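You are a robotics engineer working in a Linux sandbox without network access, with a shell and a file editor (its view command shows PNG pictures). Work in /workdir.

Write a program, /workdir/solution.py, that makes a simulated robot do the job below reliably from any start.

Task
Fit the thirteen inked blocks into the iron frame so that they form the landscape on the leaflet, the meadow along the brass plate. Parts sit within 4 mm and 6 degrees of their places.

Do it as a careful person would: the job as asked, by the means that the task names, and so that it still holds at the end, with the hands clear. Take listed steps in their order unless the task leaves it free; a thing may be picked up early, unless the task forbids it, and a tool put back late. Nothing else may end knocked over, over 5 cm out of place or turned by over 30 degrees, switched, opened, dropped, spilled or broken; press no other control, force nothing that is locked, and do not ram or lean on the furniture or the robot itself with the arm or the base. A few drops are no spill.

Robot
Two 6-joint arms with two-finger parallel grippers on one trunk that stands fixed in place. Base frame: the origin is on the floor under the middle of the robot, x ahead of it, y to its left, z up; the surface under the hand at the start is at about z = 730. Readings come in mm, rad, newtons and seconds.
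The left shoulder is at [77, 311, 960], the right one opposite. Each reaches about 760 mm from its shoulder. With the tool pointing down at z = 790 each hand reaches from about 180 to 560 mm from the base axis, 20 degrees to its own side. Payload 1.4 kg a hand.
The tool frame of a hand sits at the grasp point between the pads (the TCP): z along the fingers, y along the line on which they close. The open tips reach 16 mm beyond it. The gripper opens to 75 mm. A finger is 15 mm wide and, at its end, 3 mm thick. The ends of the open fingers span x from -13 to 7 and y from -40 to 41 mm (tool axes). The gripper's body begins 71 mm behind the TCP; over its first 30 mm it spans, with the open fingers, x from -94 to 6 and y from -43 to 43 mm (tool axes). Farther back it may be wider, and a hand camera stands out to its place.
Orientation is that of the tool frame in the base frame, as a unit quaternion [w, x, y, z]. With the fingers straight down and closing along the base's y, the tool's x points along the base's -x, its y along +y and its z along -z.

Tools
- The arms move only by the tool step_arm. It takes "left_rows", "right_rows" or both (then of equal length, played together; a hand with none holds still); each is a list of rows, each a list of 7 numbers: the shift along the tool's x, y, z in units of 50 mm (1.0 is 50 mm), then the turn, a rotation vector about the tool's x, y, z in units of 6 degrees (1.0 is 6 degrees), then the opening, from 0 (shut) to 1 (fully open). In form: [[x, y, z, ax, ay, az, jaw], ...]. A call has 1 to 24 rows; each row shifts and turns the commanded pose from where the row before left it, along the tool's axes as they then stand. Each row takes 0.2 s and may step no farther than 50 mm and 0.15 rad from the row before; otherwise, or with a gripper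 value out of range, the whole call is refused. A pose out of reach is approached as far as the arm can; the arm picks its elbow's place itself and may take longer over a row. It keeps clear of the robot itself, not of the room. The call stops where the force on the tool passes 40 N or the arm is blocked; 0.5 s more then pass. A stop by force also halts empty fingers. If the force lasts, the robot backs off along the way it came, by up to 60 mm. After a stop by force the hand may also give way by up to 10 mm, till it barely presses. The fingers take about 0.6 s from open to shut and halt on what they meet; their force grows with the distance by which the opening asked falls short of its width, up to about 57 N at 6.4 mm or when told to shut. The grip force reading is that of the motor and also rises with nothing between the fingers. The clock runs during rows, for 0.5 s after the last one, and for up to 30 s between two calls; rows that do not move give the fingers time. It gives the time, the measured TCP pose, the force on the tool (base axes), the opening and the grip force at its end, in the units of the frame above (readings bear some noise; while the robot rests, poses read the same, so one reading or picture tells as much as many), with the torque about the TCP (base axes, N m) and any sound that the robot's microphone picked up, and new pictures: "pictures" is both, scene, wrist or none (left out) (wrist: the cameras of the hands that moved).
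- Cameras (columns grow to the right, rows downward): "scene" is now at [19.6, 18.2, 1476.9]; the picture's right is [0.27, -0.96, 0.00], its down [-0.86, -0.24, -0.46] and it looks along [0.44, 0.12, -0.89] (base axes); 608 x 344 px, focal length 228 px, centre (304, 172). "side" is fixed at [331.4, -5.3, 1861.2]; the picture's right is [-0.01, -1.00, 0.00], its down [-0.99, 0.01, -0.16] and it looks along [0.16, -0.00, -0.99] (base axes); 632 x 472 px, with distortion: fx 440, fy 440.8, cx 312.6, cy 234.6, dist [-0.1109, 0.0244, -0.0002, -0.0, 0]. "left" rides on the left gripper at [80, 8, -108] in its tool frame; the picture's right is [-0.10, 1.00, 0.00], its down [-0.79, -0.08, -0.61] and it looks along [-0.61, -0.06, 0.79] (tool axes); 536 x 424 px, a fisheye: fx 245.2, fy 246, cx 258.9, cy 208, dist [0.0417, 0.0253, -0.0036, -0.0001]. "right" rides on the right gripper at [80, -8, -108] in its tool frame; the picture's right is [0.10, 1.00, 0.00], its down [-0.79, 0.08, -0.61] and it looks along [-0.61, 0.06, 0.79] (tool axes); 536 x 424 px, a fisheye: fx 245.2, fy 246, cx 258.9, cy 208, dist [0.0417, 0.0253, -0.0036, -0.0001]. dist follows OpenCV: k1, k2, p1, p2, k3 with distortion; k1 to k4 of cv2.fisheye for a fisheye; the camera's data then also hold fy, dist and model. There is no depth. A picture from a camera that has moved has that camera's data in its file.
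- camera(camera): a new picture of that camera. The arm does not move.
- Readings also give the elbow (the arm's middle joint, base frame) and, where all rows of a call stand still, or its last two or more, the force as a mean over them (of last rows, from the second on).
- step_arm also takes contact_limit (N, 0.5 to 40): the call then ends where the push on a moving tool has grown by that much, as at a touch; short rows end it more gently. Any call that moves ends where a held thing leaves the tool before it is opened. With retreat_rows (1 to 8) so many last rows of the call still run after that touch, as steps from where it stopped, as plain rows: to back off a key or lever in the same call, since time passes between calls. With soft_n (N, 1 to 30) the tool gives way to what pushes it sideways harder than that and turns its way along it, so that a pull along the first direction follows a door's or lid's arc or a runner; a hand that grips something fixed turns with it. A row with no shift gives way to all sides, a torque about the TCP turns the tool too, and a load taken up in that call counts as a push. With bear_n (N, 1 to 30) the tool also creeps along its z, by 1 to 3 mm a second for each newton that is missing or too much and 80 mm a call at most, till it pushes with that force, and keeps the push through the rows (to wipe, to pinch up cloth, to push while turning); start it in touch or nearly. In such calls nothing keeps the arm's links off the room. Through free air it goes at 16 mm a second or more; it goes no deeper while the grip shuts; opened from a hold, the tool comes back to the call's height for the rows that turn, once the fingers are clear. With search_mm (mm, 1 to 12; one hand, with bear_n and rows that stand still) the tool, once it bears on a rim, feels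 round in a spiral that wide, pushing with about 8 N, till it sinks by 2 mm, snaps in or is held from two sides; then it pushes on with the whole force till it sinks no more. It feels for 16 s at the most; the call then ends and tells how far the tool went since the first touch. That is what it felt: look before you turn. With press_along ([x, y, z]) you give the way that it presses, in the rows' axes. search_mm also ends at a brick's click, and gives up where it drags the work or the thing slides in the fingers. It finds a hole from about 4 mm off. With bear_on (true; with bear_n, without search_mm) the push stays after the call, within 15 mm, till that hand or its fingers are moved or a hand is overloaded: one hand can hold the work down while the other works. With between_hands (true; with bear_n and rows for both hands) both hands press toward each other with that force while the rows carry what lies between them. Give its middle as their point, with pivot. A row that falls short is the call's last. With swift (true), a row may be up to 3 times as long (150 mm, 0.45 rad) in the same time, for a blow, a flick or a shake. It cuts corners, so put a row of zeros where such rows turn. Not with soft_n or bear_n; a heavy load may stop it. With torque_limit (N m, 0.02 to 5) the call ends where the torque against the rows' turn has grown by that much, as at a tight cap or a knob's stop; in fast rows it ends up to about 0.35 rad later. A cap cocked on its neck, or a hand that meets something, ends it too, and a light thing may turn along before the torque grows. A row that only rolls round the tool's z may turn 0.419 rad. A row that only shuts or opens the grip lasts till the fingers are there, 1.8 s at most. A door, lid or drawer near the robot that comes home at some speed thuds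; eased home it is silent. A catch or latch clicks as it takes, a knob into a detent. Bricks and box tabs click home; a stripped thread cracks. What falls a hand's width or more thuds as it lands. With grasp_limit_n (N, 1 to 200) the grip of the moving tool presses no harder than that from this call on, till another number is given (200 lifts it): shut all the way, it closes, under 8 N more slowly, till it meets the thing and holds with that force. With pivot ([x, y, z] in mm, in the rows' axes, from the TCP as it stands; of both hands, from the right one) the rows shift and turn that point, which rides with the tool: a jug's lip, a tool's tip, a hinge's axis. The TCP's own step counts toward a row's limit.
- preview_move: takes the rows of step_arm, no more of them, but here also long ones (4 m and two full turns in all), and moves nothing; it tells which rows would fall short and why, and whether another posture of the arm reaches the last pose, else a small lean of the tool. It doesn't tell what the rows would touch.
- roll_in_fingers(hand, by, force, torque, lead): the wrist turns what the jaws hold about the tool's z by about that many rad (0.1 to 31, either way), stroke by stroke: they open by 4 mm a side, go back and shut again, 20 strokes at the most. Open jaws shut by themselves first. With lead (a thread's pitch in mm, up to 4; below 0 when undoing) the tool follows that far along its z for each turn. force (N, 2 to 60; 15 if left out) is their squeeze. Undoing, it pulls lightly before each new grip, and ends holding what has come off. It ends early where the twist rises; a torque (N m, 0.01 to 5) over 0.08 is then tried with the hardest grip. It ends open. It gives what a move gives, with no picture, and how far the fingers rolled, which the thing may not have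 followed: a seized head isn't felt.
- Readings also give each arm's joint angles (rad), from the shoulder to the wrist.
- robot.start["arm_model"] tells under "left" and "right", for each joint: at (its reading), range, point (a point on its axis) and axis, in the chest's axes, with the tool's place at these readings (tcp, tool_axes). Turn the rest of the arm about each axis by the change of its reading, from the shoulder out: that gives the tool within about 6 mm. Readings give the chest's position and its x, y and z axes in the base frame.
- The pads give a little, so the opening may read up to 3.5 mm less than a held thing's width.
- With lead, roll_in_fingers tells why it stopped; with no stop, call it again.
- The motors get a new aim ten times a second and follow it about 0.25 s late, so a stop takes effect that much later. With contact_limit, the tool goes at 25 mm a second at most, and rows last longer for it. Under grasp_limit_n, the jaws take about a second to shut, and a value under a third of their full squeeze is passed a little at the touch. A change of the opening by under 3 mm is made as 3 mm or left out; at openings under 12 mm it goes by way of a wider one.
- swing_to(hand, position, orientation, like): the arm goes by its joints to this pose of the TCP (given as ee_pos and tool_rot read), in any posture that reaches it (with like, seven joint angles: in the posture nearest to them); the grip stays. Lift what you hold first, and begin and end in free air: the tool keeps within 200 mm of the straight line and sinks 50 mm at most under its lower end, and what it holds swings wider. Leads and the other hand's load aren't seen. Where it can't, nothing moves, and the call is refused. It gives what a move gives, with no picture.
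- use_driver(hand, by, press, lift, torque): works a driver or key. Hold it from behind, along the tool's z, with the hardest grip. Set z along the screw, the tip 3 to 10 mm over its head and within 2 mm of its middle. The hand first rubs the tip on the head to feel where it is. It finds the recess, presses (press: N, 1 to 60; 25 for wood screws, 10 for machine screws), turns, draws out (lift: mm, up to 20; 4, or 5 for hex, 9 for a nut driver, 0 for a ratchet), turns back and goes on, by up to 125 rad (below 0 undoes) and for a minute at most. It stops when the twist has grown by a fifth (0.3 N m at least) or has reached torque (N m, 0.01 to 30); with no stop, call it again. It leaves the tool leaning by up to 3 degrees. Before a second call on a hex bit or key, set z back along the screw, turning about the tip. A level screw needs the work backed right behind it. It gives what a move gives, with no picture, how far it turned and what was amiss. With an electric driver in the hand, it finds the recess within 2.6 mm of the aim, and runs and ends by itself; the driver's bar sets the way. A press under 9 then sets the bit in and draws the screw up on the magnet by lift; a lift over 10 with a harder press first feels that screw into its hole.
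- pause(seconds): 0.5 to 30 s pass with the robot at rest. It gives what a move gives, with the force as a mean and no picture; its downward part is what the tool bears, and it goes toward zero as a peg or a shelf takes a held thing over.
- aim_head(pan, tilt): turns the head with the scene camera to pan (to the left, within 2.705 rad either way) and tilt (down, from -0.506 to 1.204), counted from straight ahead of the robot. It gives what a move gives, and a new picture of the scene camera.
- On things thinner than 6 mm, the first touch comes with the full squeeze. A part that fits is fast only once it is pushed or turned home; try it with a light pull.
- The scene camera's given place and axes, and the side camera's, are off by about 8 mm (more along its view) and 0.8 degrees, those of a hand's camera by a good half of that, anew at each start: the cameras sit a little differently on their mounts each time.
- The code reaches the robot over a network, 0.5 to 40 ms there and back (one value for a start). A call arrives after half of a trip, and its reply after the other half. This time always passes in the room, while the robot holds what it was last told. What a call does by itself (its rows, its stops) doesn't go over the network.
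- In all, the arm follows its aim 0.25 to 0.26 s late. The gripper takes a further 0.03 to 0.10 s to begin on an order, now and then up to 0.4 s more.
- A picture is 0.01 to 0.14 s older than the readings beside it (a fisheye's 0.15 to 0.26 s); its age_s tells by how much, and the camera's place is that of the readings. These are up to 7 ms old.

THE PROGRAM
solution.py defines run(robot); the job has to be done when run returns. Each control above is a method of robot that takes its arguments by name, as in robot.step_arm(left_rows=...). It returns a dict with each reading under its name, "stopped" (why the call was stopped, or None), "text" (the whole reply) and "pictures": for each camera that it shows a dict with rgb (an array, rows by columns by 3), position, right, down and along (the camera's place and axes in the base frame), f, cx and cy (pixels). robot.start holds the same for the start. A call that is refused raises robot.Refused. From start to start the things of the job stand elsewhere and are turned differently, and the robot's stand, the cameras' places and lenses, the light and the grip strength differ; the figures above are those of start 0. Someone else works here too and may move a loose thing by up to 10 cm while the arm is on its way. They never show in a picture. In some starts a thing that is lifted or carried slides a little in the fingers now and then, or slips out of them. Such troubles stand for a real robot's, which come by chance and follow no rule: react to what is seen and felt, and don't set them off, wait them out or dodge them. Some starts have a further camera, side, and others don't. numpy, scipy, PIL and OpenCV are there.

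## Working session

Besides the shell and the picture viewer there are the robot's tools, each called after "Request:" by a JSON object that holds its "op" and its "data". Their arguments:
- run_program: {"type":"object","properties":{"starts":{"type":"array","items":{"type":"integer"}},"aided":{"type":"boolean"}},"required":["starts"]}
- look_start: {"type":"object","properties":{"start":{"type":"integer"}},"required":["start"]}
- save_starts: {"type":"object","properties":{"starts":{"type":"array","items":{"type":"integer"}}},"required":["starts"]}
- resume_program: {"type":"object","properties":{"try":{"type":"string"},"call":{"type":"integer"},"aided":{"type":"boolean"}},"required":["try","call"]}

Start 0 reads:
t: 0.0
left_ee_pos: [263.5, 458.3, 978.8]
left_tool_rot: [-0.007, -0.001, 1.0, 0.003]
left_ft_force: [-0.6, -0.7, -0.5]
left_wrist_torque: [0.04, 0.06, -0.03]
left_width: 75.1
left_grasp_force: 0.1
left_joint angles: [-0.564, 0.089, 0.0, 1.74, 1.321, 1.581, -0.56]
left_elbow: [97.0, 322.8, 1222.9]
right_ee_pos: [262.3, -467.2, 975.0]
right_tool_rot: [0.002, 0.002, 1.0, -0.004]
right_ft_force: [0.5, 0.0, -0.4]
right_wrist_torque: [0.0, -0.02, 0.01]
right_width: 75.1
right_grasp_force: 0.0
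right_joint angles: [-0.595, 0.091, 0.0, 1.749, 1.295, 1.574, -0.592]
right_elbow: [96.1, -324.9, 1223.0]
chest position: [-0.1, 0.0, 959.9]
chest axes: [[1.0, -0.0004, 0.0], [0.0004, 1.0, 0.0], [0.0, 0.0, 1.0]]
head pan, tilt: [0.271, 1.098]
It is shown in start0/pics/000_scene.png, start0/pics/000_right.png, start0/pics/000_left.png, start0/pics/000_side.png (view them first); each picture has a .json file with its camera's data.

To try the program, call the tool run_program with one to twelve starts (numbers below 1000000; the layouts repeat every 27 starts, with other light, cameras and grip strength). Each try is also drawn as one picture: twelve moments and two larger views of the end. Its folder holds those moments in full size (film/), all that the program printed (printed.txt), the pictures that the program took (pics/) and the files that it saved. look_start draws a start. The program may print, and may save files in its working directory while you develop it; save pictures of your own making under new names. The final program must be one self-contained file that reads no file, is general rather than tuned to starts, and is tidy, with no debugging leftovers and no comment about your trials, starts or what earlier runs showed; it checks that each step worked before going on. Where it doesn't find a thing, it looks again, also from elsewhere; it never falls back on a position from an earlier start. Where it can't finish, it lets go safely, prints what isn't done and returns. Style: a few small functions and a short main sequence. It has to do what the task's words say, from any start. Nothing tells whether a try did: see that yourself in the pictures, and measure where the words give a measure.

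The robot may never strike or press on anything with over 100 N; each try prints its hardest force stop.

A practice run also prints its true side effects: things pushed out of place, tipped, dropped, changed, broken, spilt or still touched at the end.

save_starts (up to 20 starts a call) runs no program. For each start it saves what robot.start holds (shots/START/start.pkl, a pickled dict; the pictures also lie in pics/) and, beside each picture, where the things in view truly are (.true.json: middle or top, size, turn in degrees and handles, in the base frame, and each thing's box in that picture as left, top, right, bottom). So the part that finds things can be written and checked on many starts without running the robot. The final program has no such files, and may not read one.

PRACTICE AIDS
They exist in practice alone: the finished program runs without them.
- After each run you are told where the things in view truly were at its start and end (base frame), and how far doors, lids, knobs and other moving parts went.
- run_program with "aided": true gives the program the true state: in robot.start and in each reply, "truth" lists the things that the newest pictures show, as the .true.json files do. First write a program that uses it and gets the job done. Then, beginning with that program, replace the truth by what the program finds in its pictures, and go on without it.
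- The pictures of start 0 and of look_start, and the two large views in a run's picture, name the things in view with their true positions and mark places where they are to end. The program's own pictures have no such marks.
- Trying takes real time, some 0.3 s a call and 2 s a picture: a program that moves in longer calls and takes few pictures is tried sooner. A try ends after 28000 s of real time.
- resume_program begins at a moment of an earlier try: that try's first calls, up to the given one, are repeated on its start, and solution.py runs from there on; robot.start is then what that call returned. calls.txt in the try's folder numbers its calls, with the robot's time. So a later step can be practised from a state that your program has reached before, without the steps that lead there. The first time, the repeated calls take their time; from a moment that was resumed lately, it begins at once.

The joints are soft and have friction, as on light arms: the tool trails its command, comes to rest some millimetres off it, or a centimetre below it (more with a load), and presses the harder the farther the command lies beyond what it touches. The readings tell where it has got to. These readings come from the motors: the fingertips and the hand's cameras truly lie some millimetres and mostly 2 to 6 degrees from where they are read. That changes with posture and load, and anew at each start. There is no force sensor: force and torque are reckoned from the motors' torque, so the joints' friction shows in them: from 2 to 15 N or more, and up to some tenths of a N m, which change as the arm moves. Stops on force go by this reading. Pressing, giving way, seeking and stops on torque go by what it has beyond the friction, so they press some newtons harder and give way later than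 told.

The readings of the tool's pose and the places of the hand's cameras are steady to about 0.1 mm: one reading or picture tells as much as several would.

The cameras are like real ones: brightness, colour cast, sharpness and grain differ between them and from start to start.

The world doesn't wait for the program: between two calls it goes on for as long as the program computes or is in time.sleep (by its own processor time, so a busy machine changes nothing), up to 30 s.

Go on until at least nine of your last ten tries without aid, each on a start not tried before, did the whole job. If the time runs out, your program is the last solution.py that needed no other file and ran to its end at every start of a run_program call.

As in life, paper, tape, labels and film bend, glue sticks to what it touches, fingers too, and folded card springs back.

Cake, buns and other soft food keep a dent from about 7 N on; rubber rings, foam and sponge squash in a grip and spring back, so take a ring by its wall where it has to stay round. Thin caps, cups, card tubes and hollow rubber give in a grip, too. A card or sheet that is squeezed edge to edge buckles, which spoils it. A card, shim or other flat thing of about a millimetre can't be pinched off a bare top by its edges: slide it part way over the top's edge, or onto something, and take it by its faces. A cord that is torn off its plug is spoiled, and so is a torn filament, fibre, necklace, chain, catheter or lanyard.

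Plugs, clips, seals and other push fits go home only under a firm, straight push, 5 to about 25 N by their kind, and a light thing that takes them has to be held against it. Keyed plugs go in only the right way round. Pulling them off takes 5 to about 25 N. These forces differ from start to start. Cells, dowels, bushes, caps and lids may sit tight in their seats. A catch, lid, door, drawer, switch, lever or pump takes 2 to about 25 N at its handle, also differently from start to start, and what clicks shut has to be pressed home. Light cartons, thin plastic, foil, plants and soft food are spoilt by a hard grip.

```bash
cd /workdir; ls -laR . | head -50; nproc; free -g; python3 -V; python3 -c "import cv2, scipy, numpy; print(cv2.__version__, scipy.__version__, numpy.__version__)"; pip list 2>/dev/null
```

```text
.:
total 16
drwxr-xr-x  4 agent agent 4096 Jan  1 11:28 .
drwxr-xr-x 22 root  root  4096 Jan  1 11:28 ..
drwxr-xr-x  2 agent agent 4096 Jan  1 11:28 pics
drwxr-xr-x  3 agent agent 4096 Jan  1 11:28 start0

./pics:
total 8
drwxr-xr-x 2 agent agent 4096 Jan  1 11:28 .
drwxr-xr-x 4 agent agent 4096 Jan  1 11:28 ..

./start0:
total 12
drwxr-xr-x 3 agent agent 4096 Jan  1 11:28 .
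drwxr-xr-x 4 agent agent 4096 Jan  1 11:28 ..
drwxr-xr-x 2 agent agent 4096 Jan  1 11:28 pics

./start0/pics:
total 1536
drwxr-xr-x 2 agent agent   4096 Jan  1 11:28 .
drwxr-xr-x 3 agent agent   4096 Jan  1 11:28 ..
-rw-r--r-- 1 agent agent    272 Jan  1  1970 000_left.json
-rw-r--r-- 1 agent agent 335593 Jan  1  1970 000_left.png
-rw-r--r-- 1 agent agent    274 Jan  1  1970 000_right.json
-rw-r--r-- 1 agent agent 371419 Jan  1  1970 000_right.png
-rw-r--r-- 1 agent agent    194 Jan  1  1970 000_scene.json
-rw-r--r-- 1 agent agent 392752 Jan  1  1970 000_scene.png
-rw-r--r-- 1 agent agent    268 Jan  1  1970 000_side.json
-rw-r--r-- 1 agent agent 445194 Jan  1  1970 000_side.png
2
               total        used        free      shared  buff/cache   available
Mem:               3           0           3           0           0           3
Swap:              0           0           0
Python 3.13.15
4.12.0 1.16.1 2.3.5
```

View /workdir/start0/pics/000_scene.png

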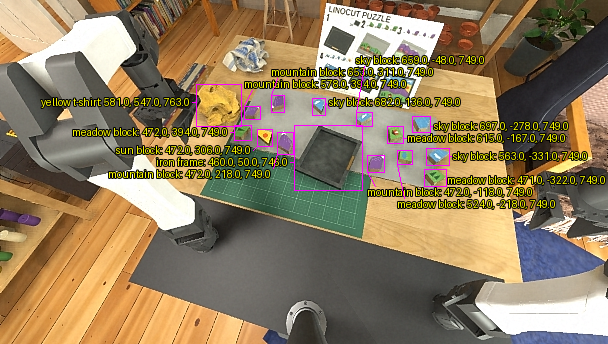

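View /workdir/start0/pics/000_side.png

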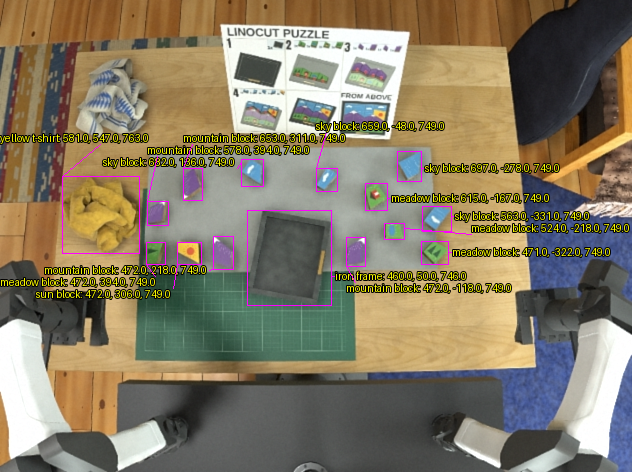

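View /workdir/start0/pics/000_left.png

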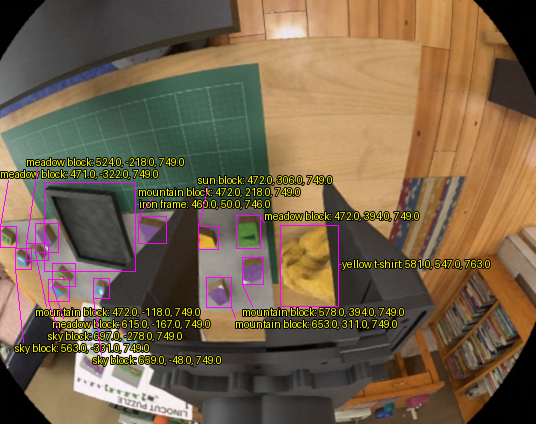

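View /workdir/start0/pics/000_right.png

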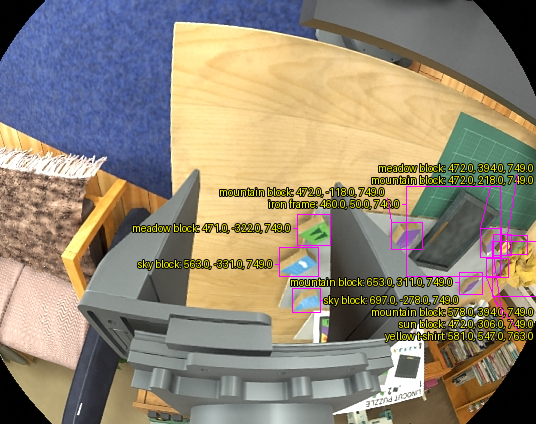

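Request:
{"op": "save_starts", "data": {"starts": [0,1,2,3,4,5,6,7,8,9,10,11,12,13]}}

```text
shots/0: start.pkl, pics/000_scene.true.json, pics/000_right.true.json, pics/000_left.true.json, pics/000_side.true.json
shots/1: start.pkl, pics/000_scene.true.json, pics/000_right.true.json, pics/000_left.true.json, pics/000_side.true.json
shots/2: start.pkl, pics/000_scene.true.json, pics/000_right.true.json, pics/000_left.true.json, pics/000_side.true.json
shots/3: start.pkl, pics/000_scene.true.json, pics/000_right.true.json, pics/000_left.true.json, pics/000_side.true.json
shots/4: start.pkl, pics/000_scene.true.json, pics/000_right.true.json, pics/000_left.true.json, pics/000_side.true.json
shots/5: start.pkl, pics/000_scene.true.json, pics/000_right.true.json, pics/000_left.true.json, pics/000_side.true.json
shots/6: start.pkl, pics/000_scene.true.json, pics/000_right.true.json, pics/000_left.true.json, pics/000_side.true.json
shots/7: start.pkl, pics/000_scene.true.json, pics/000_right.true.json, pics/000_left.true.json, pics/000_side.true.json
shots/8: start.pkl, pics/000_scene.true.json, pics/000_right.true.json, pics/000_left.true.json, pics/000_side.true.json
shots/9: start.pkl, pics/000_scene.true.json, pics/000_right.true.json, pics/000_left.true.json, pics/000_side.true.json
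shots/10: start.pkl, pics/000_scene.true.json, pics/000_right.true.json, pics/000_left.true.json, pics/000_side.true.json
shots/11: start.pkl, pics/000_scene.true.json, pics/000_right.true.json, pics/000_left.true.json, pics/000_side.true.json
shots/12: start.pkl, pics/000_scene.true.json, pics/000_right.true.json, pics/000_left.true.json, pics/000_side.true.json
shots/13: start.pkl, pics/000_scene.true.json, pics/000_right.true.json, pics/000_left.true.json, pics/000_side.true.json
```

```bash
cd /workdir; cat start0/pics/*.json
```

```text
{"position": [185.4, 465.7, 1088.3], "right": [0.0968, 0.9953, 0.003], "down": [0.7954, -0.0792, 0.601], "along": [0.5984, -0.0558, -0.7993], "f": 245.2, "cx": 258.9, "cy": 208.0, "fy": 246.0, "dist": [0.0417, 0.0253, -0.0036, -0.0001], "model": "fisheye", "age_s": 0.204}{"position": [182.0, -473.8, 1082.5], "right": [-0.0926, 0.9956, -0.0072], "down": [0.7852, 0.0775, 0.6144], "along": [0.6124, 0.0513, -0.789], "f": 245.2, "cx": 258.9, "cy": 208.0, "fy": 246.0, "dist": [0.0417, 0.0253, -0.0036, -0.0001], "model": "fisheye", "age_s": 0.236}{"position": [19.6, 18.2, 1476.9], "right": [0.2661, -0.9639, 0.0], "down": [-0.8581, -0.2369, -0.4555], "along": [0.4391, 0.1212, -0.8902], "f": 228.1, "cx": 304.0, "cy": 172.0, "age_s": 0.041}{"position": [331.4, -5.3, 1861.2], "right": [-0.0061, -1.0, 0.0], "down": [-0.9869, 0.006, -0.1611], "along": [0.1611, -0.001, -0.9869], "f": 440.0, "cx": 312.6, "cy": 234.6, "fy": 440.8, "dist": [-0.1109, 0.0244, -0.0002, -0.0, 0], "model": "radial", "age_s": 0.082}
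```

```bash
cd /workdir; ls -R shots/0; cat shots/0/pics/000_side.true.json; python3 -c "
import pickle
d=pickle.load(open('shots/0/start.pkl','rb'))
for k,v in d.items():
    if k!='pictures': print(k,repr(v))
for k,v in d['pictures'].items(): print(k,{a:b for a,b in v.items() if a!='rgb'})
"
```

```text
shots/0:
pics
start.pkl

shots/0/pics:
000_left.json
000_left.png
000_left.true.json
000_right.json
000_right.png
000_right.true.json
000_scene.json
000_scene.png
000_scene.true.json
000_side.json
000_side.png
000_side.true.json
{"time_s": 0.0, "things": [{"name": "iron frame", "centre": [460.0, 50.0, 746.0], "size": [213.0, 179.0, 17.0], "yaw": -11.0, "tilt": 0, "foot_top_z": [738.0, 755.0], "box": [247, 210, 331, 305]}, {"name": "meadow block", "centre": [471.0, -322.0, 749.0], "size": [41.0, 51.0, 22.0], "yaw": -137.0, "tilt": 0, "foot_top_z": [738.0, 760.0], "box": [421, 241, 448, 264]}, {"name": "mountain block", "centre": [472.0, -118.0, 749.0], "size": [41.0, 75.0, 22.0], "yaw": -94.0, "tilt": 0, "foot_top_z": [738.0, 760.0], "box": [346, 237, 365, 266]}, {"name": "sky block", "centre": [682.0, 136.0, 749.0], "size": [41.0, 61.0, 22.0], "yaw": -34.0, "tilt": 0, "foot_top_z": [738.0, 760.0], "box": [241, 159, 263, 186]}, {"name": "meadow block", "centre": [615.0, -167.0, 749.0], "size": [49.0, 51.0, 22.0], "yaw": 31.0, "tilt": 0, "foot_top_z": [738.0, 760.0], "box": [365, 183, 387, 210]}, {"name": "mountain block", "centre": [472.0, 218.0, 749.0], "size": [49.0, 79.0, 22.0], "yaw": -92.0, "tilt": 0, "foot_top_z": [738.0, 760.0], "box": [213, 236, 233, 269]}, {"name": "sky block", "centre": [697.0, -278.0, 749.0], "size": [49.0, 69.0, 22.0], "yaw": 27.0, "tilt": 0, "foot_top_z": [738.0, 760.0], "box": [397, 151, 421, 181]}, {"name": "meadow block", "centre": [524.0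, -218.0, 749.0], "size": [37.0, 45.0, 22.0], "yaw": 179.0, "tilt": 0, "foot_top_z": [738.0, 760.0], "box": [384, 223, 404, 239]}, {"name": "mountain block", "centre": [578.0, 394.0, 749.0], "size": [37.0, 63.0, 22.0], "yaw": -95.0, "tilt": 0, "foot_top_z": [738.0, 760.0], "box": [147, 201, 168, 225]}, {"name": "sky block", "centre": [563.0, -331.0, 749.0], "size": [37.0, 69.0, 22.0], "yaw": 50.0, "tilt": 0, "foot_top_z": [738.0, 760.0], "box": [422, 206, 451, 231]}, {"name": "meadow block", "centre": [472.0, 394.0, 749.0], "size": [53.0, 45.0, 22.0], "yaw": -178.0, "tilt": 0, "foot_top_z": [738.0, 760.0], "box": [146, 242, 165, 264]}, {"name": "mountain block", "centre": [653.0, 311.0, 749.0], "size": [53.0, 69.0, 22.0], "yaw": 36.0, "tilt": 0, "foot_top_z": [738.0, 760.0], "box": [183, 168, 202, 200]}, {"name": "sun block", "centre": [472.0, 306.0, 749.0], "size": [53.0, 59.0, 22.0], "yaw": -85.0, "tilt": 0, "foot_top_z": [738.0, 760.0], "box": [177, 242, 201, 264]}, {"name": "sky block", "centre": [659.0, -48.0, 749.0], "size": [53.0, 31.0, 22.0], "yaw": -31.0, "tilt": 0, "foot_top_z": [738.0, 760.0], "box": [316, 168, 337, 191]}, {"name": "yellow t-shirt", "centre": [581.0, 547.0, 763.0], "corners": [[552.0, 453.0, 732.0], [676.0, 516.0, 733.0], [608.0, 637.0, 779.0], [478.0, 539.0, 732.0]], "top_z": 841.0, "own_corners": [[628.0, 530.0, 731.0], [563.0, 535.0, 731.0], [496.0, 530.0, 731.0], [645.0, 585.0, 731.0]], "lies_open": 0.18, "neck": [538.0, 544.0, 770.0], "box": [62, 176, 139, 253]}]}stopped None
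text 't: 0.0\nleft_ee_pos: [263.5, 458.3, 978.8]\nleft_tool_rot: [-0.007, -0.001, 1.0, 0.003]\nleft_ft_force: [-0.6, -0.7, -0.5]\nleft_wrist_torque: [0.04, 0.06, -0.03]\nleft_width: 75.1\nleft_grasp_force: 0.1\nleft_joint angles: [-0.564, 0.089, 0.0, 1.74, 1.321, 1.581, -0.56]\nleft_elbow: [97.0, 322.8, 1222.9]\nright_ee_pos: [262.3, -467.2, 975.0]\nright_tool_rot: [0.002, 0.002, 1.0, -0.004]\nright_ft_force: [0.5, 0.0, -0.4]\nright_wrist_torque: [0.0, -0.02, 0.01]\nright_width: 75.1\nright_grasp_force: 0.0\nright_joint angles: [-0.595, 0.091, 0.0, 1.749, 1.295, 1.574, -0.592]\nright_elbow: [96.1, -324.9, 1223.0]\nchest position: [-0.1, 0.0, 959.9]\nchest axes: [[1.0, -0.0004, 0.0], [0.0004, 1.0, 0.0], [0.0, 0.0, 1.0]]\nhead pan, tilt: [0.271, 1.098]'
t 0.0
left_ee_pos [263.5, 458.3, 978.8]
left_tool_rot [-0.007, -0.001, 1.0, 0.003]
left_ft_force [-0.6, -0.7, -0.5]
left_wrist_torque [0.04, 0.06, -0.03]
left_width 75.1
left_grasp_force 0.1
left_joint angles [-0.564, 0.089, 0.0, 1.74, 1.321, 1.581, -0.56]
left_elbow [97.0, 322.8, 1222.9]
right_ee_pos [262.3, -467.2, 975.0]
right_tool_rot [0.002, 0.002, 1.0, -0.004]
right_ft_force [0.5, 0.0, -0.4]
right_wrist_torque [0.0, -0.02, 0.01]
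right_width 75.1
right_grasp_force 0.0
right_joint angles [-0.595, 0.091, 0.0, 1.749, 1.295, 1.574, -0.592]
right_elbow [96.1, -324.9, 1223.0]
chest position [-0.1, 0.0, 959.9]
chest axes [[1.0, -0.0004, 0.0], [0.0004, 1.0, 0.0], [0.0, 0.0, 1.0]]
head pan, tilt [0.271, 1.098]
arm_model {'left': {'at': [-0.56357, 0.08988, 0.0, 1.73922, 1.32191, 1.58197, -0.56095], 'range': [[-2.58309, 3.01942], [-1.53589, 2.05949], [0.0, 0.0], [0.03491, 3.05433], [-1.53589, 1.53589], [0.03491, 3.10669], [-2.05949, 2.05949]], 'point': [[60.0, 300.0, -40.9], [76.9, 310.7, 0.0], [76.9, 310.7, 0.0], [96.9, 323.3, 262.9], [310.2, 458.0, 258.4], [342.9, 478.8, 184.0], [309.1, 457.8, 149.1]], 'axis': [[0.0, 0.0, -1.0], [-0.5342, 0.8454, 0.0], [0.0, 0.0, 0.0], [-0.5342, 0.8454, 0.0], [-0.5342, 0.8454, 0.0], [0.8454, 0.5341, -0.0094], [0.0139, -0.0044, 0.9999]], 'slides': [False, False, False, False, False, False, False], 'tcp': [263.2, 458.3, 18.7], 'tool_axes': [[-0.9999, -0.0025, 0.0139], [-0.0024, 1.0, 0.0045], [-0.0139, 0.0044, -0.9999]]}, 'right': {'at': [-0.59446, 0.09146, 0.0, 1.74952, 1.29434, 1.57411, -0.59149], 'range': [[-2.58309, 3.01942], [-1.53589, 2.05949], [0.0, 0.0], [0.03491, 3.05433], [-1.53589, 1.53589], [0.03491, 3.10669], [-2.05949, 2.05949]], 'point': [[60.0, -300.0, -40.9], [76.6, -311.2, 0.0], [76.6, -311.2, 0.0], [96.5, -324.7, 262.9], [305.4, -465.9, 255.4], [338.5, -488.3, 181.6], [305.9, -466.4, 146.1]], 'axis': [[0.0, 0.0, 1.0], [0.5601, 0.8285, 0.0], [0.0, 0.0, 0.0], [0.5601, 0.8285, 0.0], [0.5601, 0.8285, 0.0], [-0.8284, 0.56, -0.0064], [0.0034, -0.0063, -1.0]], 'slides': [False, False, False, False, False, False, False], 'tcp': [262.4, -467.1, 14.9], 'tool_axes': [[-1.0, 0.003, -0.0034], [0.003, 1.0, -0.0063], [0.0034, -0.0063, -1.0]]}}
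scene {'position': array([  19.6,   18.2, 1476.9]), 'right': array([ 0.2661, -0.9639,  0.    ]), 'down': array([-0.8581, -0.2369, -0.4555]), 'along': array([ 0.4391,  0.1212, -0.8902]), 'f': 228.1, 'cx': 304.0, 'cy': 172.0, 'age_s': 0.041}
right {'position': array([ 182. , -473.8, 1082.5]), 'right': array([-0.0926,  0.9956, -0.0072]), 'down': array([0.7852, 0.0775, 0.6144]), 'along': array([ 0.6124,  0.0513, -0.789 ]), 'f': 245.2, 'cx': 258.9, 'cy': 208.0, 'fy': 246.0, 'dist': array([ 0.0417,  0.0253, -0.0036, -0.0001]), 'model': 'fisheye', 'age_s': 0.236}
left {'position': array([ 185.4,  465.7, 1088.3]), 'right': array([0.0968, 0.9953, 0.003 ]), 'down': array([ 0.7954, -0.0792,  0.601 ]), 'along': array([ 0.5984, -0.0558, -0.7993]), 'f': 245.2, 'cx': 258.9, 'cy': 208.0, 'fy': 246.0, 'dist': array([ 0.0417,  0.0253, -0.0036, -0.0001]), 'model': 'fisheye', 'age_s': 0.204}
side {'position': array([ 331.4,   -5.3, 1861.2]), 'right': array([-0.0061, -1.    ,  0.    ]), 'down': array([-0.9869,  0.006 , -0.1611]), 'along': array([ 0.1611, -0.001 , -0.9869]), 'f': 440.0, 'cx': 312.6, 'cy': 234.6, 'fy': 440.8, 'dist': array([-0.1109,  0.0244, -0.0002, -0.    ,  0.    ]), 'model': 'radial', 'age_s': 0.082}
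```

Request:
{"op": "save_starts", "data": {"starts": [14,15,16,17,18,19,20,21,22,23,24,25,26]}}

```text
shots/14: start.pkl, pics/000_scene.true.json, pics/000_right.true.json, pics/000_left.true.json, pics/000_side.true.json
shots/15: start.pkl, pics/000_scene.true.json, pics/000_right.true.json, pics/000_left.true.json, pics/000_side.true.json
shots/16: start.pkl, pics/000_scene.true.json, pics/000_right.true.json, pics/000_left.true.json, pics/000_side.true.json
shots/17: start.pkl, pics/000_scene.true.json, pics/000_right.true.json, pics/000_left.true.json, pics/000_side.true.json
shots/18: start.pkl, pics/000_scene.true.json, pics/000_right.true.json, pics/000_left.true.json, pics/000_side.true.json
shots/19: start.pkl, pics/000_scene.true.json, pics/000_right.true.json, pics/000_left.true.json, pics/000_side.true.json
shots/20: start.pkl, pics/000_scene.true.json, pics/000_right.true.json, pics/000_left.true.json, pics/000_side.true.json
shots/21: start.pkl, pics/000_scene.true.json, pics/000_right.true.json, pics/000_left.true.json, pics/000_side.true.json
shots/22: start.pkl, pics/000_scene.true.json, pics/000_right.true.json, pics/000_left.true.json, pics/000_side.true.json
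shots/23: start.pkl, pics/000_scene.true.json, pics/000_right.true.json, pics/000_left.true.json, pics/000_side.true.json
shots/24: start.pkl, pics/000_scene.true.json, pics/000_right.true.json, pics/000_left.true.json, pics/000_side.true.json
shots/25: start.pkl, pics/000_scene.true.json, pics/000_right.true.json, pics/000_left.true.json, pics/000_side.true.json
shots/26: start.pkl, pics/000_scene.true.json, pics/000_right.true.json, pics/000_left.true.json, pics/000_side.true.json
```

```bash
cd /workdir; mkdir -p v; python3 -c "
import json,cv2,numpy as np,pickle,os
for s in range(27):
    d=pickle.load(open(f'shots/{s}/start.pkl','rb'))
    cams=list(d['pictures'])
    T={}
    for c in cams:
        for t in json.load(open(f'shots/{s}/pics/000_{c}.true.json'))['things']:
            T[(t['name'],tuple(t['centre']))]=t
    print(s,cams,d['left_ee_pos'],d['head pan, tilt'],d['chest position'])
    for t in T.values():
        print('   ',t['name'],t['centre'],t.get('size'),t.get('yaw'), t.get('foot_top_z')) if s<4 or 'block' not in t['name'] else 0
"
python3 -c "
import cv2
a=cv2.imread('shots/0/pics/000_side.png')
cv2.imwrite('v/a.png',cv2.resize(a[10:320,130:470],None,fx=4,fy=4,interpolation=cv2.INTER_CUBIC))
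"
```

```text
0 ['scene', 'right', 'left', 'side'] [263.5, 458.3, 978.8] [0.271, 1.098] [-0.1, 0.0, 959.9]
    iron frame [460.0, 50.0, 746.0] [213.0, 179.0, 17.0] -11.0 [738.0, 755.0]
    meadow block [471.0, -322.0, 749.0] [41.0, 51.0, 22.0] -137.0 [738.0, 760.0]
    mountain block [472.0, -118.0, 749.0] [41.0, 75.0, 22.0] -94.0 [738.0, 760.0]
    sky block [682.0, 136.0, 749.0] [41.0, 61.0, 22.0] -34.0 [738.0, 760.0]
    meadow block [615.0, -167.0, 749.0] [49.0, 51.0, 22.0] 31.0 [738.0, 760.0]
    mountain block [472.0, 218.0, 749.0] [49.0, 79.0, 22.0] -92.0 [738.0, 760.0]
    sky block [697.0, -278.0, 749.0] [49.0, 69.0, 22.0] 27.0 [738.0, 760.0]
    meadow block [524.0, -218.0, 749.0] [37.0, 45.0, 22.0] 179.0 [738.0, 760.0]
    mountain block [578.0, 394.0, 749.0] [37.0, 63.0, 22.0] -95.0 [738.0, 760.0]
    sky block [563.0, -331.0, 749.0] [37.0, 69.0, 22.0] 50.0 [738.0, 760.0]
    meadow block [472.0, 394.0, 749.0] [53.0, 45.0, 22.0] -178.0 [738.0, 760.0]
    mountain block [653.0, 311.0, 749.0] [53.0, 69.0, 22.0] 36.0 [738.0, 760.0]
    sun block [472.0, 306.0, 749.0] [53.0, 59.0, 22.0] -85.0 [738.0, 760.0]
    sky block [659.0, -48.0, 749.0] [53.0, 31.0, 22.0] -31.0 [738.0, 760.0]
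    yellow t-shirt [581.0, 547.0, 763.0] None None None
1 ['scene', 'right', 'left', 'side'] [306.2, 127.1, 984.3] [-0.058, 1.044] [0.0, 0.0, 960.1]
    iron frame [379.0, -3.0, 746.0] [213.0, 179.0, 17.0] 86.0 [738.0, 755.0]
    meadow block [422.0, -391.0, 747.0] [41.0, 51.0, 22.0] 119.0 [728.0, 765.0]
    mountain block [400.0, -207.0, 749.0] [41.0, 75.0, 22.0] 128.0 [738.0, 760.0]
    sky block [629.0, 199.0, 749.0] [41.0, 61.0, 22.0] 8.0 [738.0, 760.0]
    meadow block [528.0, -256.0, 749.0] [49.0, 51.0, 22.0] 6.0 [738.0, 760.0]
    mountain block [422.0, 168.0, 749.0] [49.0, 79.0, 22.0] -92.0 [738.0, 760.0]
    sky block [649.0, -325.0, 749.0] [49.0, 69.0, 22.0] 153.0 [738.0, 760.0]
    meadow block [309.0, -308.0, 741.0] [37.0, 45.0, 22.0] -154.0 [730.0, 752.0]
    mountain block [539.0, 357.0, 749.0] [37.0, 63.0, 22.0] 20.0 [738.0, 760.0]
    sky block [528.0, -344.0, 749.0] [37.0, 69.0, 22.0] -89.0 [738.0, 760.0]
    meadow block [422.0, 344.0, 749.0] [53.0, 45.0, 22.0] -178.0 [738.0, 760.0]
    mountain block [528.0, 256.0, 749.0] [53.0, 69.0, 22.0] -95.0 [738.0, 760.0]
    sun block [422.0, 256.0, 749.0] [53.0, 59.0, 22.0] -85.0 [738.0, 760.0]
    sky block [558.0, 87.0, 749.0] [53.0, 31.0, 22.0] 94.0 [738.0, 760.0]
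    gray project board [540.0, 0.0, 734.0] [760.0, 330.0, 8.0] -90.0 [730.0, 738.0]
2 ['scene', 'right', 'left', 'side'] [283.3, 432.8, 999.1] [-0.045, 1.178] [0.1, 0.1, 960.0]
    iron frame [472.0, 0.0, 746.0] [213.0, 179.0, 17.0] -90.0 [738.0, 755.0]
    meadow block [268.0, -366.0, 741.0] [41.0, 51.0, 22.0] -62.0 [730.0, 752.0]
    mountain block [367.0, -169.0, 748.0] [41.0, 75.0, 22.0] 119.0 [730.0, 766.0]
    sky block [620.0, 119.0, 749.0] [41.0, 61.0, 22.0] -87.0 [738.0, 760.0]
    meadow block [557.0, -250.0, 749.0] [49.0, 51.0, 22.0] 42.0 [738.0, 760.0]
    mountain block [422.0, 168.0, 749.0] [49.0, 79.0, 22.0] -92.0 [738.0, 760.0]
    sky block [690.0, -262.0, 749.0] [49.0, 69.0, 22.0] -119.0 [738.0, 760.0]
    meadow block [426.0, -293.0, 749.0] [37.0, 45.0, 22.0] 19.0 [738.0, 760.0]
    mountain block [582.0, 360.0, 749.0] [37.0, 63.0, 22.0] 22.0 [738.0, 760.0]
    sky block [523.0, -360.0, 749.0] [37.0, 69.0, 22.0] -30.0 [738.0, 760.0]
    meadow block [389.0, 346.0, 749.0] [53.0, 45.0, 22.0] 36.0 [738.0, 760.0]
    mountain block [605.0, 267.0, 749.0] [53.0, 69.0, 22.0] -124.0 [738.0, 760.0]
    sun block [282.0, 77.0, 741.0] [53.0, 59.0, 22.0] -109.0 [730.0, 752.0]
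    sky block [644.0, 8.0, 749.0] [53.0, 31.0, 22.0] 150.0 [738.0, 760.0]
    yellow t-shirt [531.0, 497.0, 763.0] None None None
3 ['scene', 'right', 'left', 'side'] [324.7, 525.3, 957.7] [0.152, 1.035] [-0.1, 0.1, 960.0]
    iron frame [428.0, 98.0, 746.0] [213.0, 179.0, 17.0] -8.0 [738.0, 755.0]
    meadow block [381.0, -203.0, 741.0] [41.0, 51.0, 22.0] -92.0 [730.0, 752.0]
    mountain block [413.0, -60.0, 747.0] [41.0, 75.0, 22.0] -78.0 [730.0, 765.0]
    sky block [618.0, 33.0, 749.0] [41.0, 61.0, 22.0] 52.0 [738.0, 760.0]
    meadow block [646.0, -130.0, 749.0] [49.0, 51.0, 22.0] 153.0 [738.0, 760.0]
    mountain block [371.0, 282.0, 741.0] [49.0, 79.0, 22.0] -14.0 [730.0, 752.0]
    sky block [726.0, -243.0, 749.0] [49.0, 69.0, 22.0] 3.0 [738.0, 760.0]
    meadow block [466.0, -216.0, 749.0] [37.0, 45.0, 22.0] -164.0 [738.0, 760.0]
    mountain block [675.0, 379.0, 749.0] [37.0, 63.0, 22.0] 33.0 [738.0, 760.0]
    sky block [579.0, -286.0, 748.0] [37.0, 69.0, 22.0] -107.0 [730.0, 766.0]
    meadow block [472.0, 444.0, 749.0] [53.0, 45.0, 22.0] -178.0 [738.0, 760.0]
    mountain block [578.0, 356.0, 749.0] [53.0, 69.0, 22.0] -95.0 [738.0, 760.0]
    sun block [464.0, 327.0, 749.0] [53.0, 59.0, 22.0] -69.0 [738.0, 760.0]
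    sky block [601.0, 171.0, 749.0] [53.0, 31.0, 22.0] -128.0 [738.0, 760.0]
    yellow t-shirt [581.0, 597.0, 763.0] None None None
    gray project board [590.0, 100.0, 734.0] [760.0, 330.0, 8.0] -90.0 [730.0, 738.0]
4 ['scene', 'right', 'left', 'side'] [303.7, 136.8, 1020.7] [0.026, 1.056] [-0.2, 0.1, 960.0]
    iron frame [472.0, 0.0, 746.0] [213.0, 179.0, 17.0] -90.0 [738.0, 755.0]
    gray project board [540.0, 0.0, 734.0] [760.0, 330.0, 8.0] -90.0 [730.0, 738.0]
5 ['scene', 'right', 'left', 'side'] [273.8, 448.8, 1016.4] [0.18, 1.141] [-0.0, -0.1, 960.0]
    iron frame [392.0, 19.0, 746.0] [213.0, 179.0, 17.0] 70.0 [738.0, 755.0]
    gray project board [540.0, 0.0, 734.0] [760.0, 330.0, 8.0] -90.0 [730.0, 738.0]
    yellow t-shirt [531.0, 497.0, 763.0] None None None
6 ['scene', 'right', 'left', 'side'] [301.6, 391.8, 952.2] [-0.021, 1.059] [-0.2, 0.1, 959.9]
    iron frame [472.0, -50.0, 746.0] [213.0, 179.0, 17.0] -90.0 [738.0, 755.0]
    yellow t-shirt [531.0, 447.0, 763.0] None None None
    gray project board [540.0, -50.0, 734.0] [760.0, 330.0, 8.0] -90.0 [730.0, 738.0]
7 ['scene', 'right', 'left', 'side'] [266.5, 456.9, 1016.8] [0.129, 0.888] [0.1, 0.0, 960.1]
    iron frame [522.0, 50.0, 746.0] [213.0, 179.0, 17.0] -90.0 [738.0, 755.0]
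    yellow t-shirt [581.0, 547.0, 763.0] None None None
8 ['scene', 'right', 'left', 'side'] [291.4, 413.1, 987.4] [-0.084, 1.19] [0.0, -0.2, 960.0]
    iron frame [413.0, -87.0, 746.0] [213.0, 179.0, 17.0] 3.0 [738.0, 755.0]
    yellow t-shirt [531.0, 397.0, 763.0] None None None
    gray project board [540.0, -100.0, 734.0] [760.0, 330.0, 8.0] -90.0 [730.0, 738.0]
9 ['scene', 'right', 'left', 'side'] [365.2, 226.2, 954.6] [0.225, 1.007] [0.0, -0.0, 960.0]
    iron frame [472.0, 100.0, 746.0] [213.0, 179.0, 17.0] -90.0 [738.0, 755.0]
    gray project board [540.0, 100.0, 734.0] [760.0, 330.0, 8.0] -90.0 [730.0, 738.0]
    yellow t-shirt [531.0, 597.0, 763.0] None None None
10 ['scene', 'right', 'left', 'side'] [314.6, 108.6, 983.2] [-0.131, 1.08] [0.0, 0.0, 960.0]
    iron frame [472.0, 0.0, 746.0] [213.0, 179.0, 17.0] -90.0 [738.0, 755.0]
    gray project board [540.0, 0.0, 734.0] [760.0, 330.0, 8.0] -90.0 [730.0, 738.0]
11 ['scene', 'right', 'left', 'side'] [301.9, 142.3, 986.6] [0.003, 1.147] [-0.1, -0.0, 959.9]
    iron frame [472.0, 100.0, 746.0] [213.0, 179.0, 17.0] -90.0 [738.0, 755.0]
    gray project board [540.0, 100.0, 734.0] [760.0, 330.0, 8.0] -90.0 [730.0, 738.0]
12 ['scene', 'right', 'left', 'side'] [320.0, 102.9, 954.4] [-0.112, 0.927] [0.0, 0.0, 959.9]
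    iron frame [472.0, 50.0, 746.0] [213.0, 179.0, 17.0] -90.0 [738.0, 755.0]
    gray project board [540.0, 50.0, 734.0] [760.0, 330.0, 8.0] -90.0 [730.0, 738.0]
13 ['scene', 'right', 'left', 'side'] [295.4, 154.1, 1010.1] [-0.009, 1.093] [0.0, 0.1, 959.9]
    iron frame [472.0, 100.0, 746.0] [213.0, 179.0, 17.0] -90.0 [738.0, 755.0]
    gray project board [540.0, 100.0, 734.0] [760.0, 330.0, 8.0] -90.0 [730.0, 738.0]
14 ['scene', 'right', 'left', 'side'] [309.9, 120.5, 954.9] [0.115, 1.051] [0.1, 0.2, 959.9]
    iron frame [472.0, 0.0, 746.0] [213.0, 179.0, 17.0] -90.0 [738.0, 755.0]
    gray project board [540.0, 0.0, 734.0] [760.0, 330.0, 8.0] -90.0 [730.0, 738.0]
15 ['scene', 'right', 'left', 'side'] [324.6, 72.9, 958.1] [-0.209, 1.148] [0.1, -0.1, 960.0]
    iron frame [421.0, -3.0, 746.0] [213.0, 179.0, 17.0] 179.0 [730.0, 762.0]
    gray project board [590.0, 0.0, 734.0] [760.0, 330.0, 8.0] -90.0 [730.0, 738.0]
16 ['scene', 'right', 'left', 'side'] [318.6, 94.9, 956.7] [-0.115, 1.016] [-0.1, 0.2, 960.0]
    iron frame [489.0, 7.0, 746.0] [213.0, 179.0, 17.0] 89.0 [738.0, 755.0]
    gray project board [540.0, 0.0, 734.0] [760.0, 330.0, 8.0] -90.0 [730.0, 738.0]
17 ['scene', 'right', 'left', 'side'] [294.4, 409.6, 954.0] [-0.269, 1.079] [-0.1, -0.0, 960.1]
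    iron frame [404.0, -54.0, 746.0] [213.0, 179.0, 17.0] -176.0 [738.0, 755.0]
    yellow t-shirt [531.0, 447.0, 763.0] None None None
    gray project board [540.0, -50.0, 734.0] [760.0, 330.0, 8.0] -90.0 [730.0, 738.0]
18 ['scene', 'right', 'left', 'side'] [327.8, 223.7, 984.5] [0.459, 1.012] [-0.1, 0.1, 960.0]
    iron frame [425.0, 106.0, 746.0] [213.0, 179.0, 17.0] 170.0 [738.0, 755.0]
    gray project board [540.0, 100.0, 734.0] [760.0, 330.0, 8.0] -90.0 [730.0, 738.0]
19 ['scene', 'right', 'left', 'side'] [304.2, 136.3, 955.6] [-0.119, 0.983] [0.0, 0.1, 960.0]
    iron frame [522.0, 50.0, 746.0] [213.0, 179.0, 17.0] -90.0 [738.0, 755.0]
    gray project board [590.0, 50.0, 734.0] [760.0, 330.0, 8.0] -90.0 [730.0, 738.0]
20 ['scene', 'right', 'left', 'side'] [245.8, 478.7, 1018.4] [0.365, 0.958] [-0.1, 0.1, 960.0]
    iron frame [472.0, 100.0, 746.0] [213.0, 179.0, 17.0] -90.0 [738.0, 755.0]
    yellow t-shirt [531.0, 597.0, 763.0] None None None
21 ['scene', 'right', 'left', 'side'] [301.8, 142.4, 975.2] [0.325, 1.066] [-0.1, 0.1, 960.0]
    iron frame [472.0, 100.0, 746.0] [213.0, 179.0, 17.0] -90.0 [738.0, 755.0]
    gray project board [540.0, 100.0, 734.0] [760.0, 330.0, 8.0] -90.0 [730.0, 738.0]
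22 ['scene', 'right', 'left', 'side'] [310.9, 129.3, 980.8] [0.147, 1.124] [0.1, -0.1, 960.0]
    iron frame [405.0, 51.0, 746.0] [213.0, 179.0, 17.0] 169.0 [738.0, 755.0]
    gray project board [540.0, 50.0, 734.0] [760.0, 330.0, 8.0] -90.0 [730.0, 738.0]
23 ['scene', 'right', 'left', 'side'] [302.3, 141.0, 998.6] [0.14, 1.063] [-0.1, 0.0, 960.0]
    iron frame [432.0, 97.0, 746.0] [213.0, 179.0, 17.0] 1.0 [738.0, 755.0]
    gray project board [540.0, 100.0, 734.0] [760.0, 330.0, 8.0] -90.0 [730.0, 738.0]
24 ['scene', 'right', 'left', 'side'] [319.4, 103.3, 955.5] [-0.201, 0.942] [0.1, -0.0, 959.9]
    iron frame [446.0, -7.0, 746.0] [213.0, 179.0, 17.0] -84.0 [738.0, 755.0]
    gray project board [540.0, 0.0, 734.0] [760.0, 330.0, 8.0] -90.0 [730.0, 738.0]
25 ['scene', 'right', 'left', 'side'] [316.4, 103.2, 956.9] [-0.065, 0.986] [-0.1, 0.0, 960.0]
    iron frame [403.0, 47.0, 746.0] [213.0, 179.0, 17.0] -1.0 [738.0, 755.0]
    gray project board [540.0, 0.0, 734.0] [760.0, 330.0, 8.0] -90.0 [730.0, 738.0]
26 ['scene', 'right', 'left', 'side'] [278.4, 440.4, 1001.9] [0.023, 1.126] [-0.1, 0.1, 959.9]
    iron frame [450.0, 44.0, 746.0] [213.0, 179.0, 17.0] -92.0 [738.0, 755.0]
    yellow t-shirt [531.0, 547.0, 763.0] None None None
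    gray project board [518.0, 42.0, 734.0] [760.0, 330.0, 8.0] -92.0 [730.0, 738.0]
```

View /workdir/v/a.png

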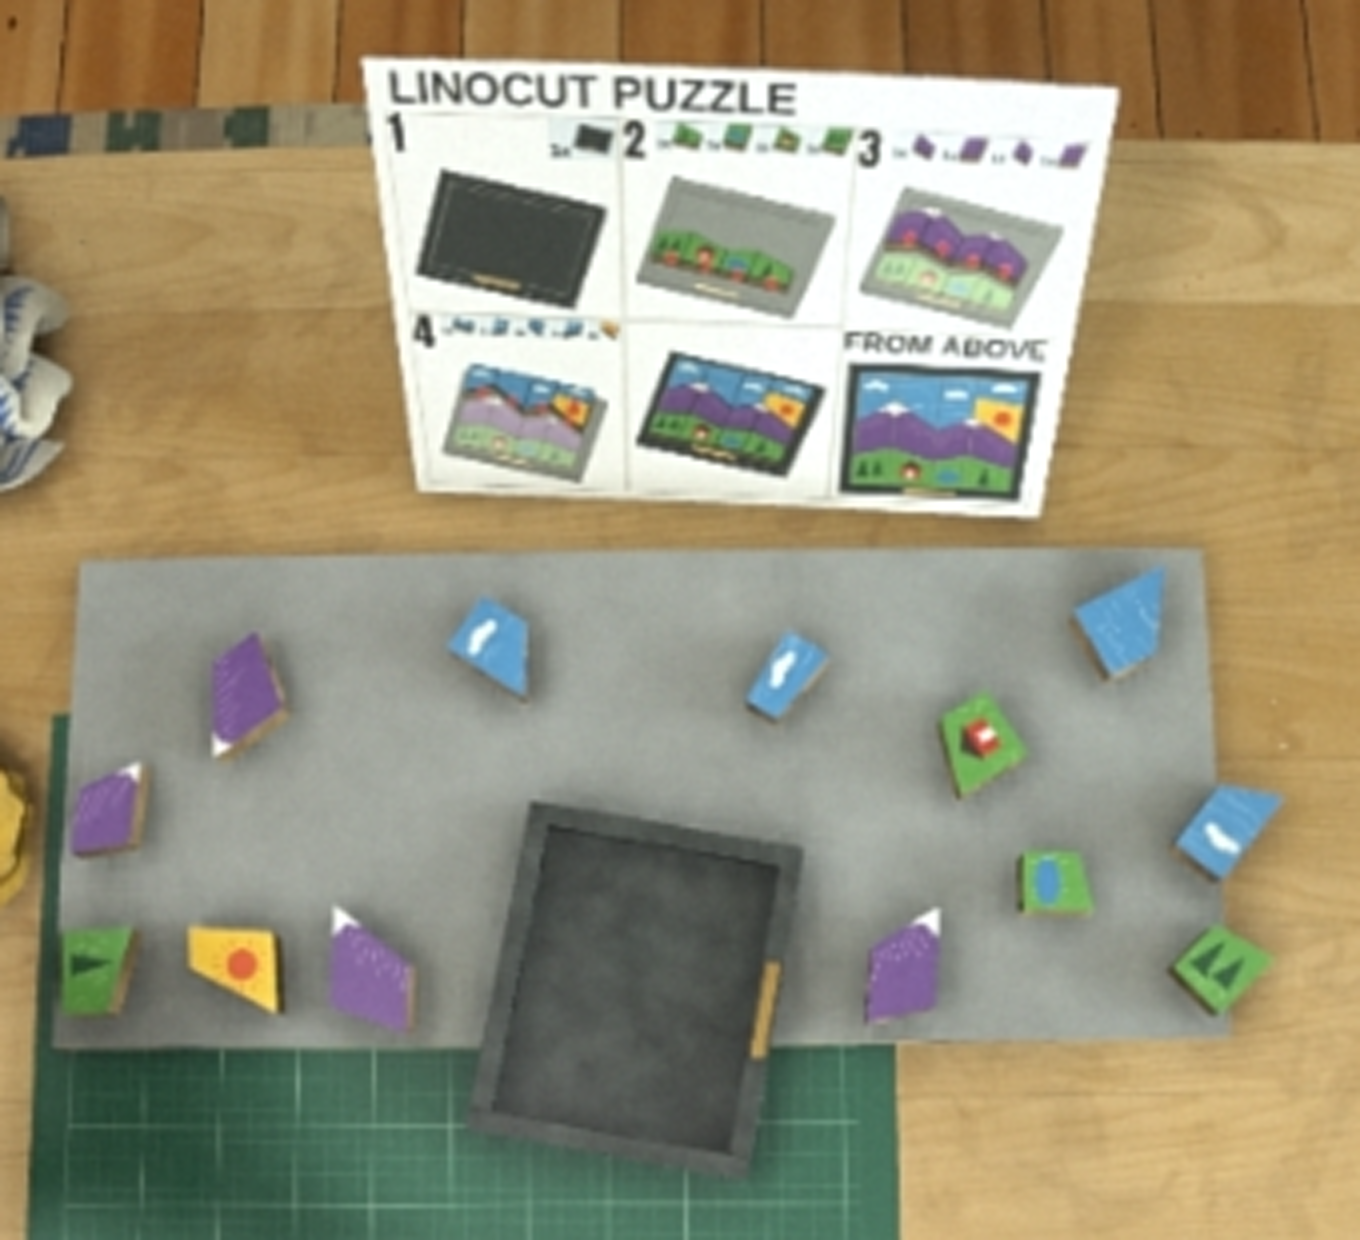

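```bash
cd /workdir; python3 -c "
import cv2,numpy as np
for k in range(3):
    ims=[]
    for s in range(9*k,9*k+9):
        a=cv2.imread(f'shots/{s}/pics/000_side.png')
        a=cv2.resize(a,(632,472)) 
        cv2.putText(a,str(s),(5,25),0,0.9,(0,0,255),2)
        ims.append(a)
    cv2.imwrite(f'v/m{k}.jpg',np.vstack([np.hstack(ims[i*3:i*3+3]) for i in range(3)]),[1,92])
"
python3 -c "
import json,pickle
for s in range(27):
    d=pickle.load(open(f'/workdir/shots/{s}/start.pkl','rb'))
    print(s,[(k,v['rgb'].shape[:2],v['f']) for k,v in d['pictures'].items()], d['pictures']['side']['position'])
"
```

```text
0 [('scene', (344, 608), 228.1), ('right', (424, 536), 245.2), ('left', (424, 536), 245.2), ('side', (472, 632), 440.0)] [ 331.4   -5.3 1861.2]
1 [('scene', (344, 608), 256.1), ('right', (424, 536), 245.2), ('left', (424, 536), 245.2), ('side', (472, 632), 413.1)] [ 494.1 -110.7 1806.9]
2 [('scene', (344, 608), 254.4), ('right', (424, 536), 245.2), ('left', (424, 536), 245.2), ('side', (472, 632), 366.0)] [ 504.7   55.  1875. ]
3 [('scene', (344, 608), 217.0), ('right', (424, 536), 245.2), ('left', (424, 536), 245.2), ('side', (472, 632), 492.1)] [ 162.6  223.6 1754.9]
4 [('scene', (344, 608), 246.9), ('right', (424, 536), 245.2), ('left', (424, 536), 245.2), ('side', (472, 632), 487.0)] [ 665.8 -264.  1739.9]
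5 [('scene', (344, 608), 205.5), ('right', (424, 536), 245.2), ('left', (424, 536), 245.2), ('side', (472, 632), 571.2)] [ 506.9  200.8 2190.1]
6 [('scene', (344, 608), 269.1), ('right', (424, 536), 245.2), ('left', (424, 536), 245.2), ('side', (472, 632), 495.0)] [ 638.7  -79.3 1817.9]
7 [('scene', (344, 608), 243.4), ('right', (424, 536), 245.2), ('left', (424, 536), 245.2), ('side', (472, 632), 422.7)] [ 168.2 -149.4 1855.1]
8 [('scene', (344, 608), 207.2), ('right', (424, 536), 245.2), ('left', (424, 536), 245.2), ('side', (472, 632), 425.8)] [ 215.5 -261.8 1822.3]
9 [('scene', (344, 608), 232.4), ('right', (424, 536), 245.2), ('left', (424, 536), 245.2), ('side', (472, 632), 467.2)] [ 283.5  235.1 1831.7]
10 [('scene', (344, 608), 260.8), ('right', (424, 536), 245.2), ('left', (424, 536), 245.2), ('side', (472, 632), 571.2)] [ 839.8 -233.4 2111.8]
11 [('scene', (344, 608), 241.5), ('right', (424, 536), 245.2), ('left', (424, 536), 245.2), ('side', (472, 632), 536.7)] [ 767.1   71.6 1768.4]
12 [('scene', (344, 608), 231.3), ('right', (424, 536), 245.2), ('left', (424, 536), 245.2), ('side', (472, 632), 571.2)] [ 141.   113.  2097.4]
13 [('scene', (344, 608), 217.5), ('right', (424, 536), 245.2), ('left', (424, 536), 245.2), ('side', (472, 632), 466.7)] [ 576.3 -211.8 1737.1]
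14 [('scene', (344, 608), 228.9), ('right', (424, 536), 245.2), ('left', (424, 536), 245.2), ('side', (472, 632), 440.2)] [ 293.1   91.2 1754.4]
15 [('scene', (344, 608), 225.9), ('right', (424, 536), 245.2), ('left', (424, 536), 245.2), ('side', (472, 632), 377.6)] [ 371.2  262.  1767. ]
16 [('scene', (344, 608), 267.0), ('right', (424, 536), 245.2), ('left', (424, 536), 245.2), ('side', (472, 632), 401.4)] [ 311.6  242.5 1757.7]
17 [('scene', (344, 608), 271.4), ('right', (424, 536), 245.2), ('left', (424, 536), 245.2), ('side', (472, 632), 462.8)] [ 272.7  104.6 1802.3]
18 [('scene', (344, 608), 239.8), ('right', (424, 536), 245.2), ('left', (424, 536), 245.2), ('side', (472, 632), 544.5)] [ 114.1  282.1 2133.7]
19 [('scene', (344, 608), 223.0), ('right', (424, 536), 245.2), ('left', (424, 536), 245.2), ('side', (472, 632), 416.2)] [ 334.6 -156.3 1842.5]
20 [('scene', (344, 608), 245.5), ('right', (424, 536), 245.2), ('left', (424, 536), 245.2), ('side', (472, 632), 432.7)] [ 166.1 -170.3 1813.2]
21 [('scene', (344, 608), 212.9), ('right', (424, 536), 245.2), ('left', (424, 536), 245.2), ('side', (472, 632), 471.7)] [ 609.1 -230.2 1716.7]
22 [('scene', (344, 608), 276.6), ('right', (424, 536), 245.2), ('left', (424, 536), 245.2), ('side', (472, 632), 407.5)] [ 583.9  294.2 1772.6]
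23 [('scene', (344, 608), 279.7), ('right', (424, 536), 245.2), ('left', (424, 536), 245.2), ('side', (472, 632), 474.7)] [ 295.    43.3 1854. ]
24 [('scene', (344, 608), 241.7), ('right', (424, 536), 245.2), ('left', (424, 536), 245.2), ('side', (472, 632), 407.3)] [ 550.6  280.4 1761.8]
25 [('scene', (344, 608), 214.6), ('right', (424, 536), 245.2), ('left', (424, 536), 245.2), ('side', (472, 632), 531.4)] [ 481.8  367.8 2122.9]
26 [('scene', (344, 608), 227.9), ('right', (424, 536), 245.2), ('left', (424, 536), 245.2), ('side', (472, 632), 506.7)] [ 329.9   57.8 1801.9]
```

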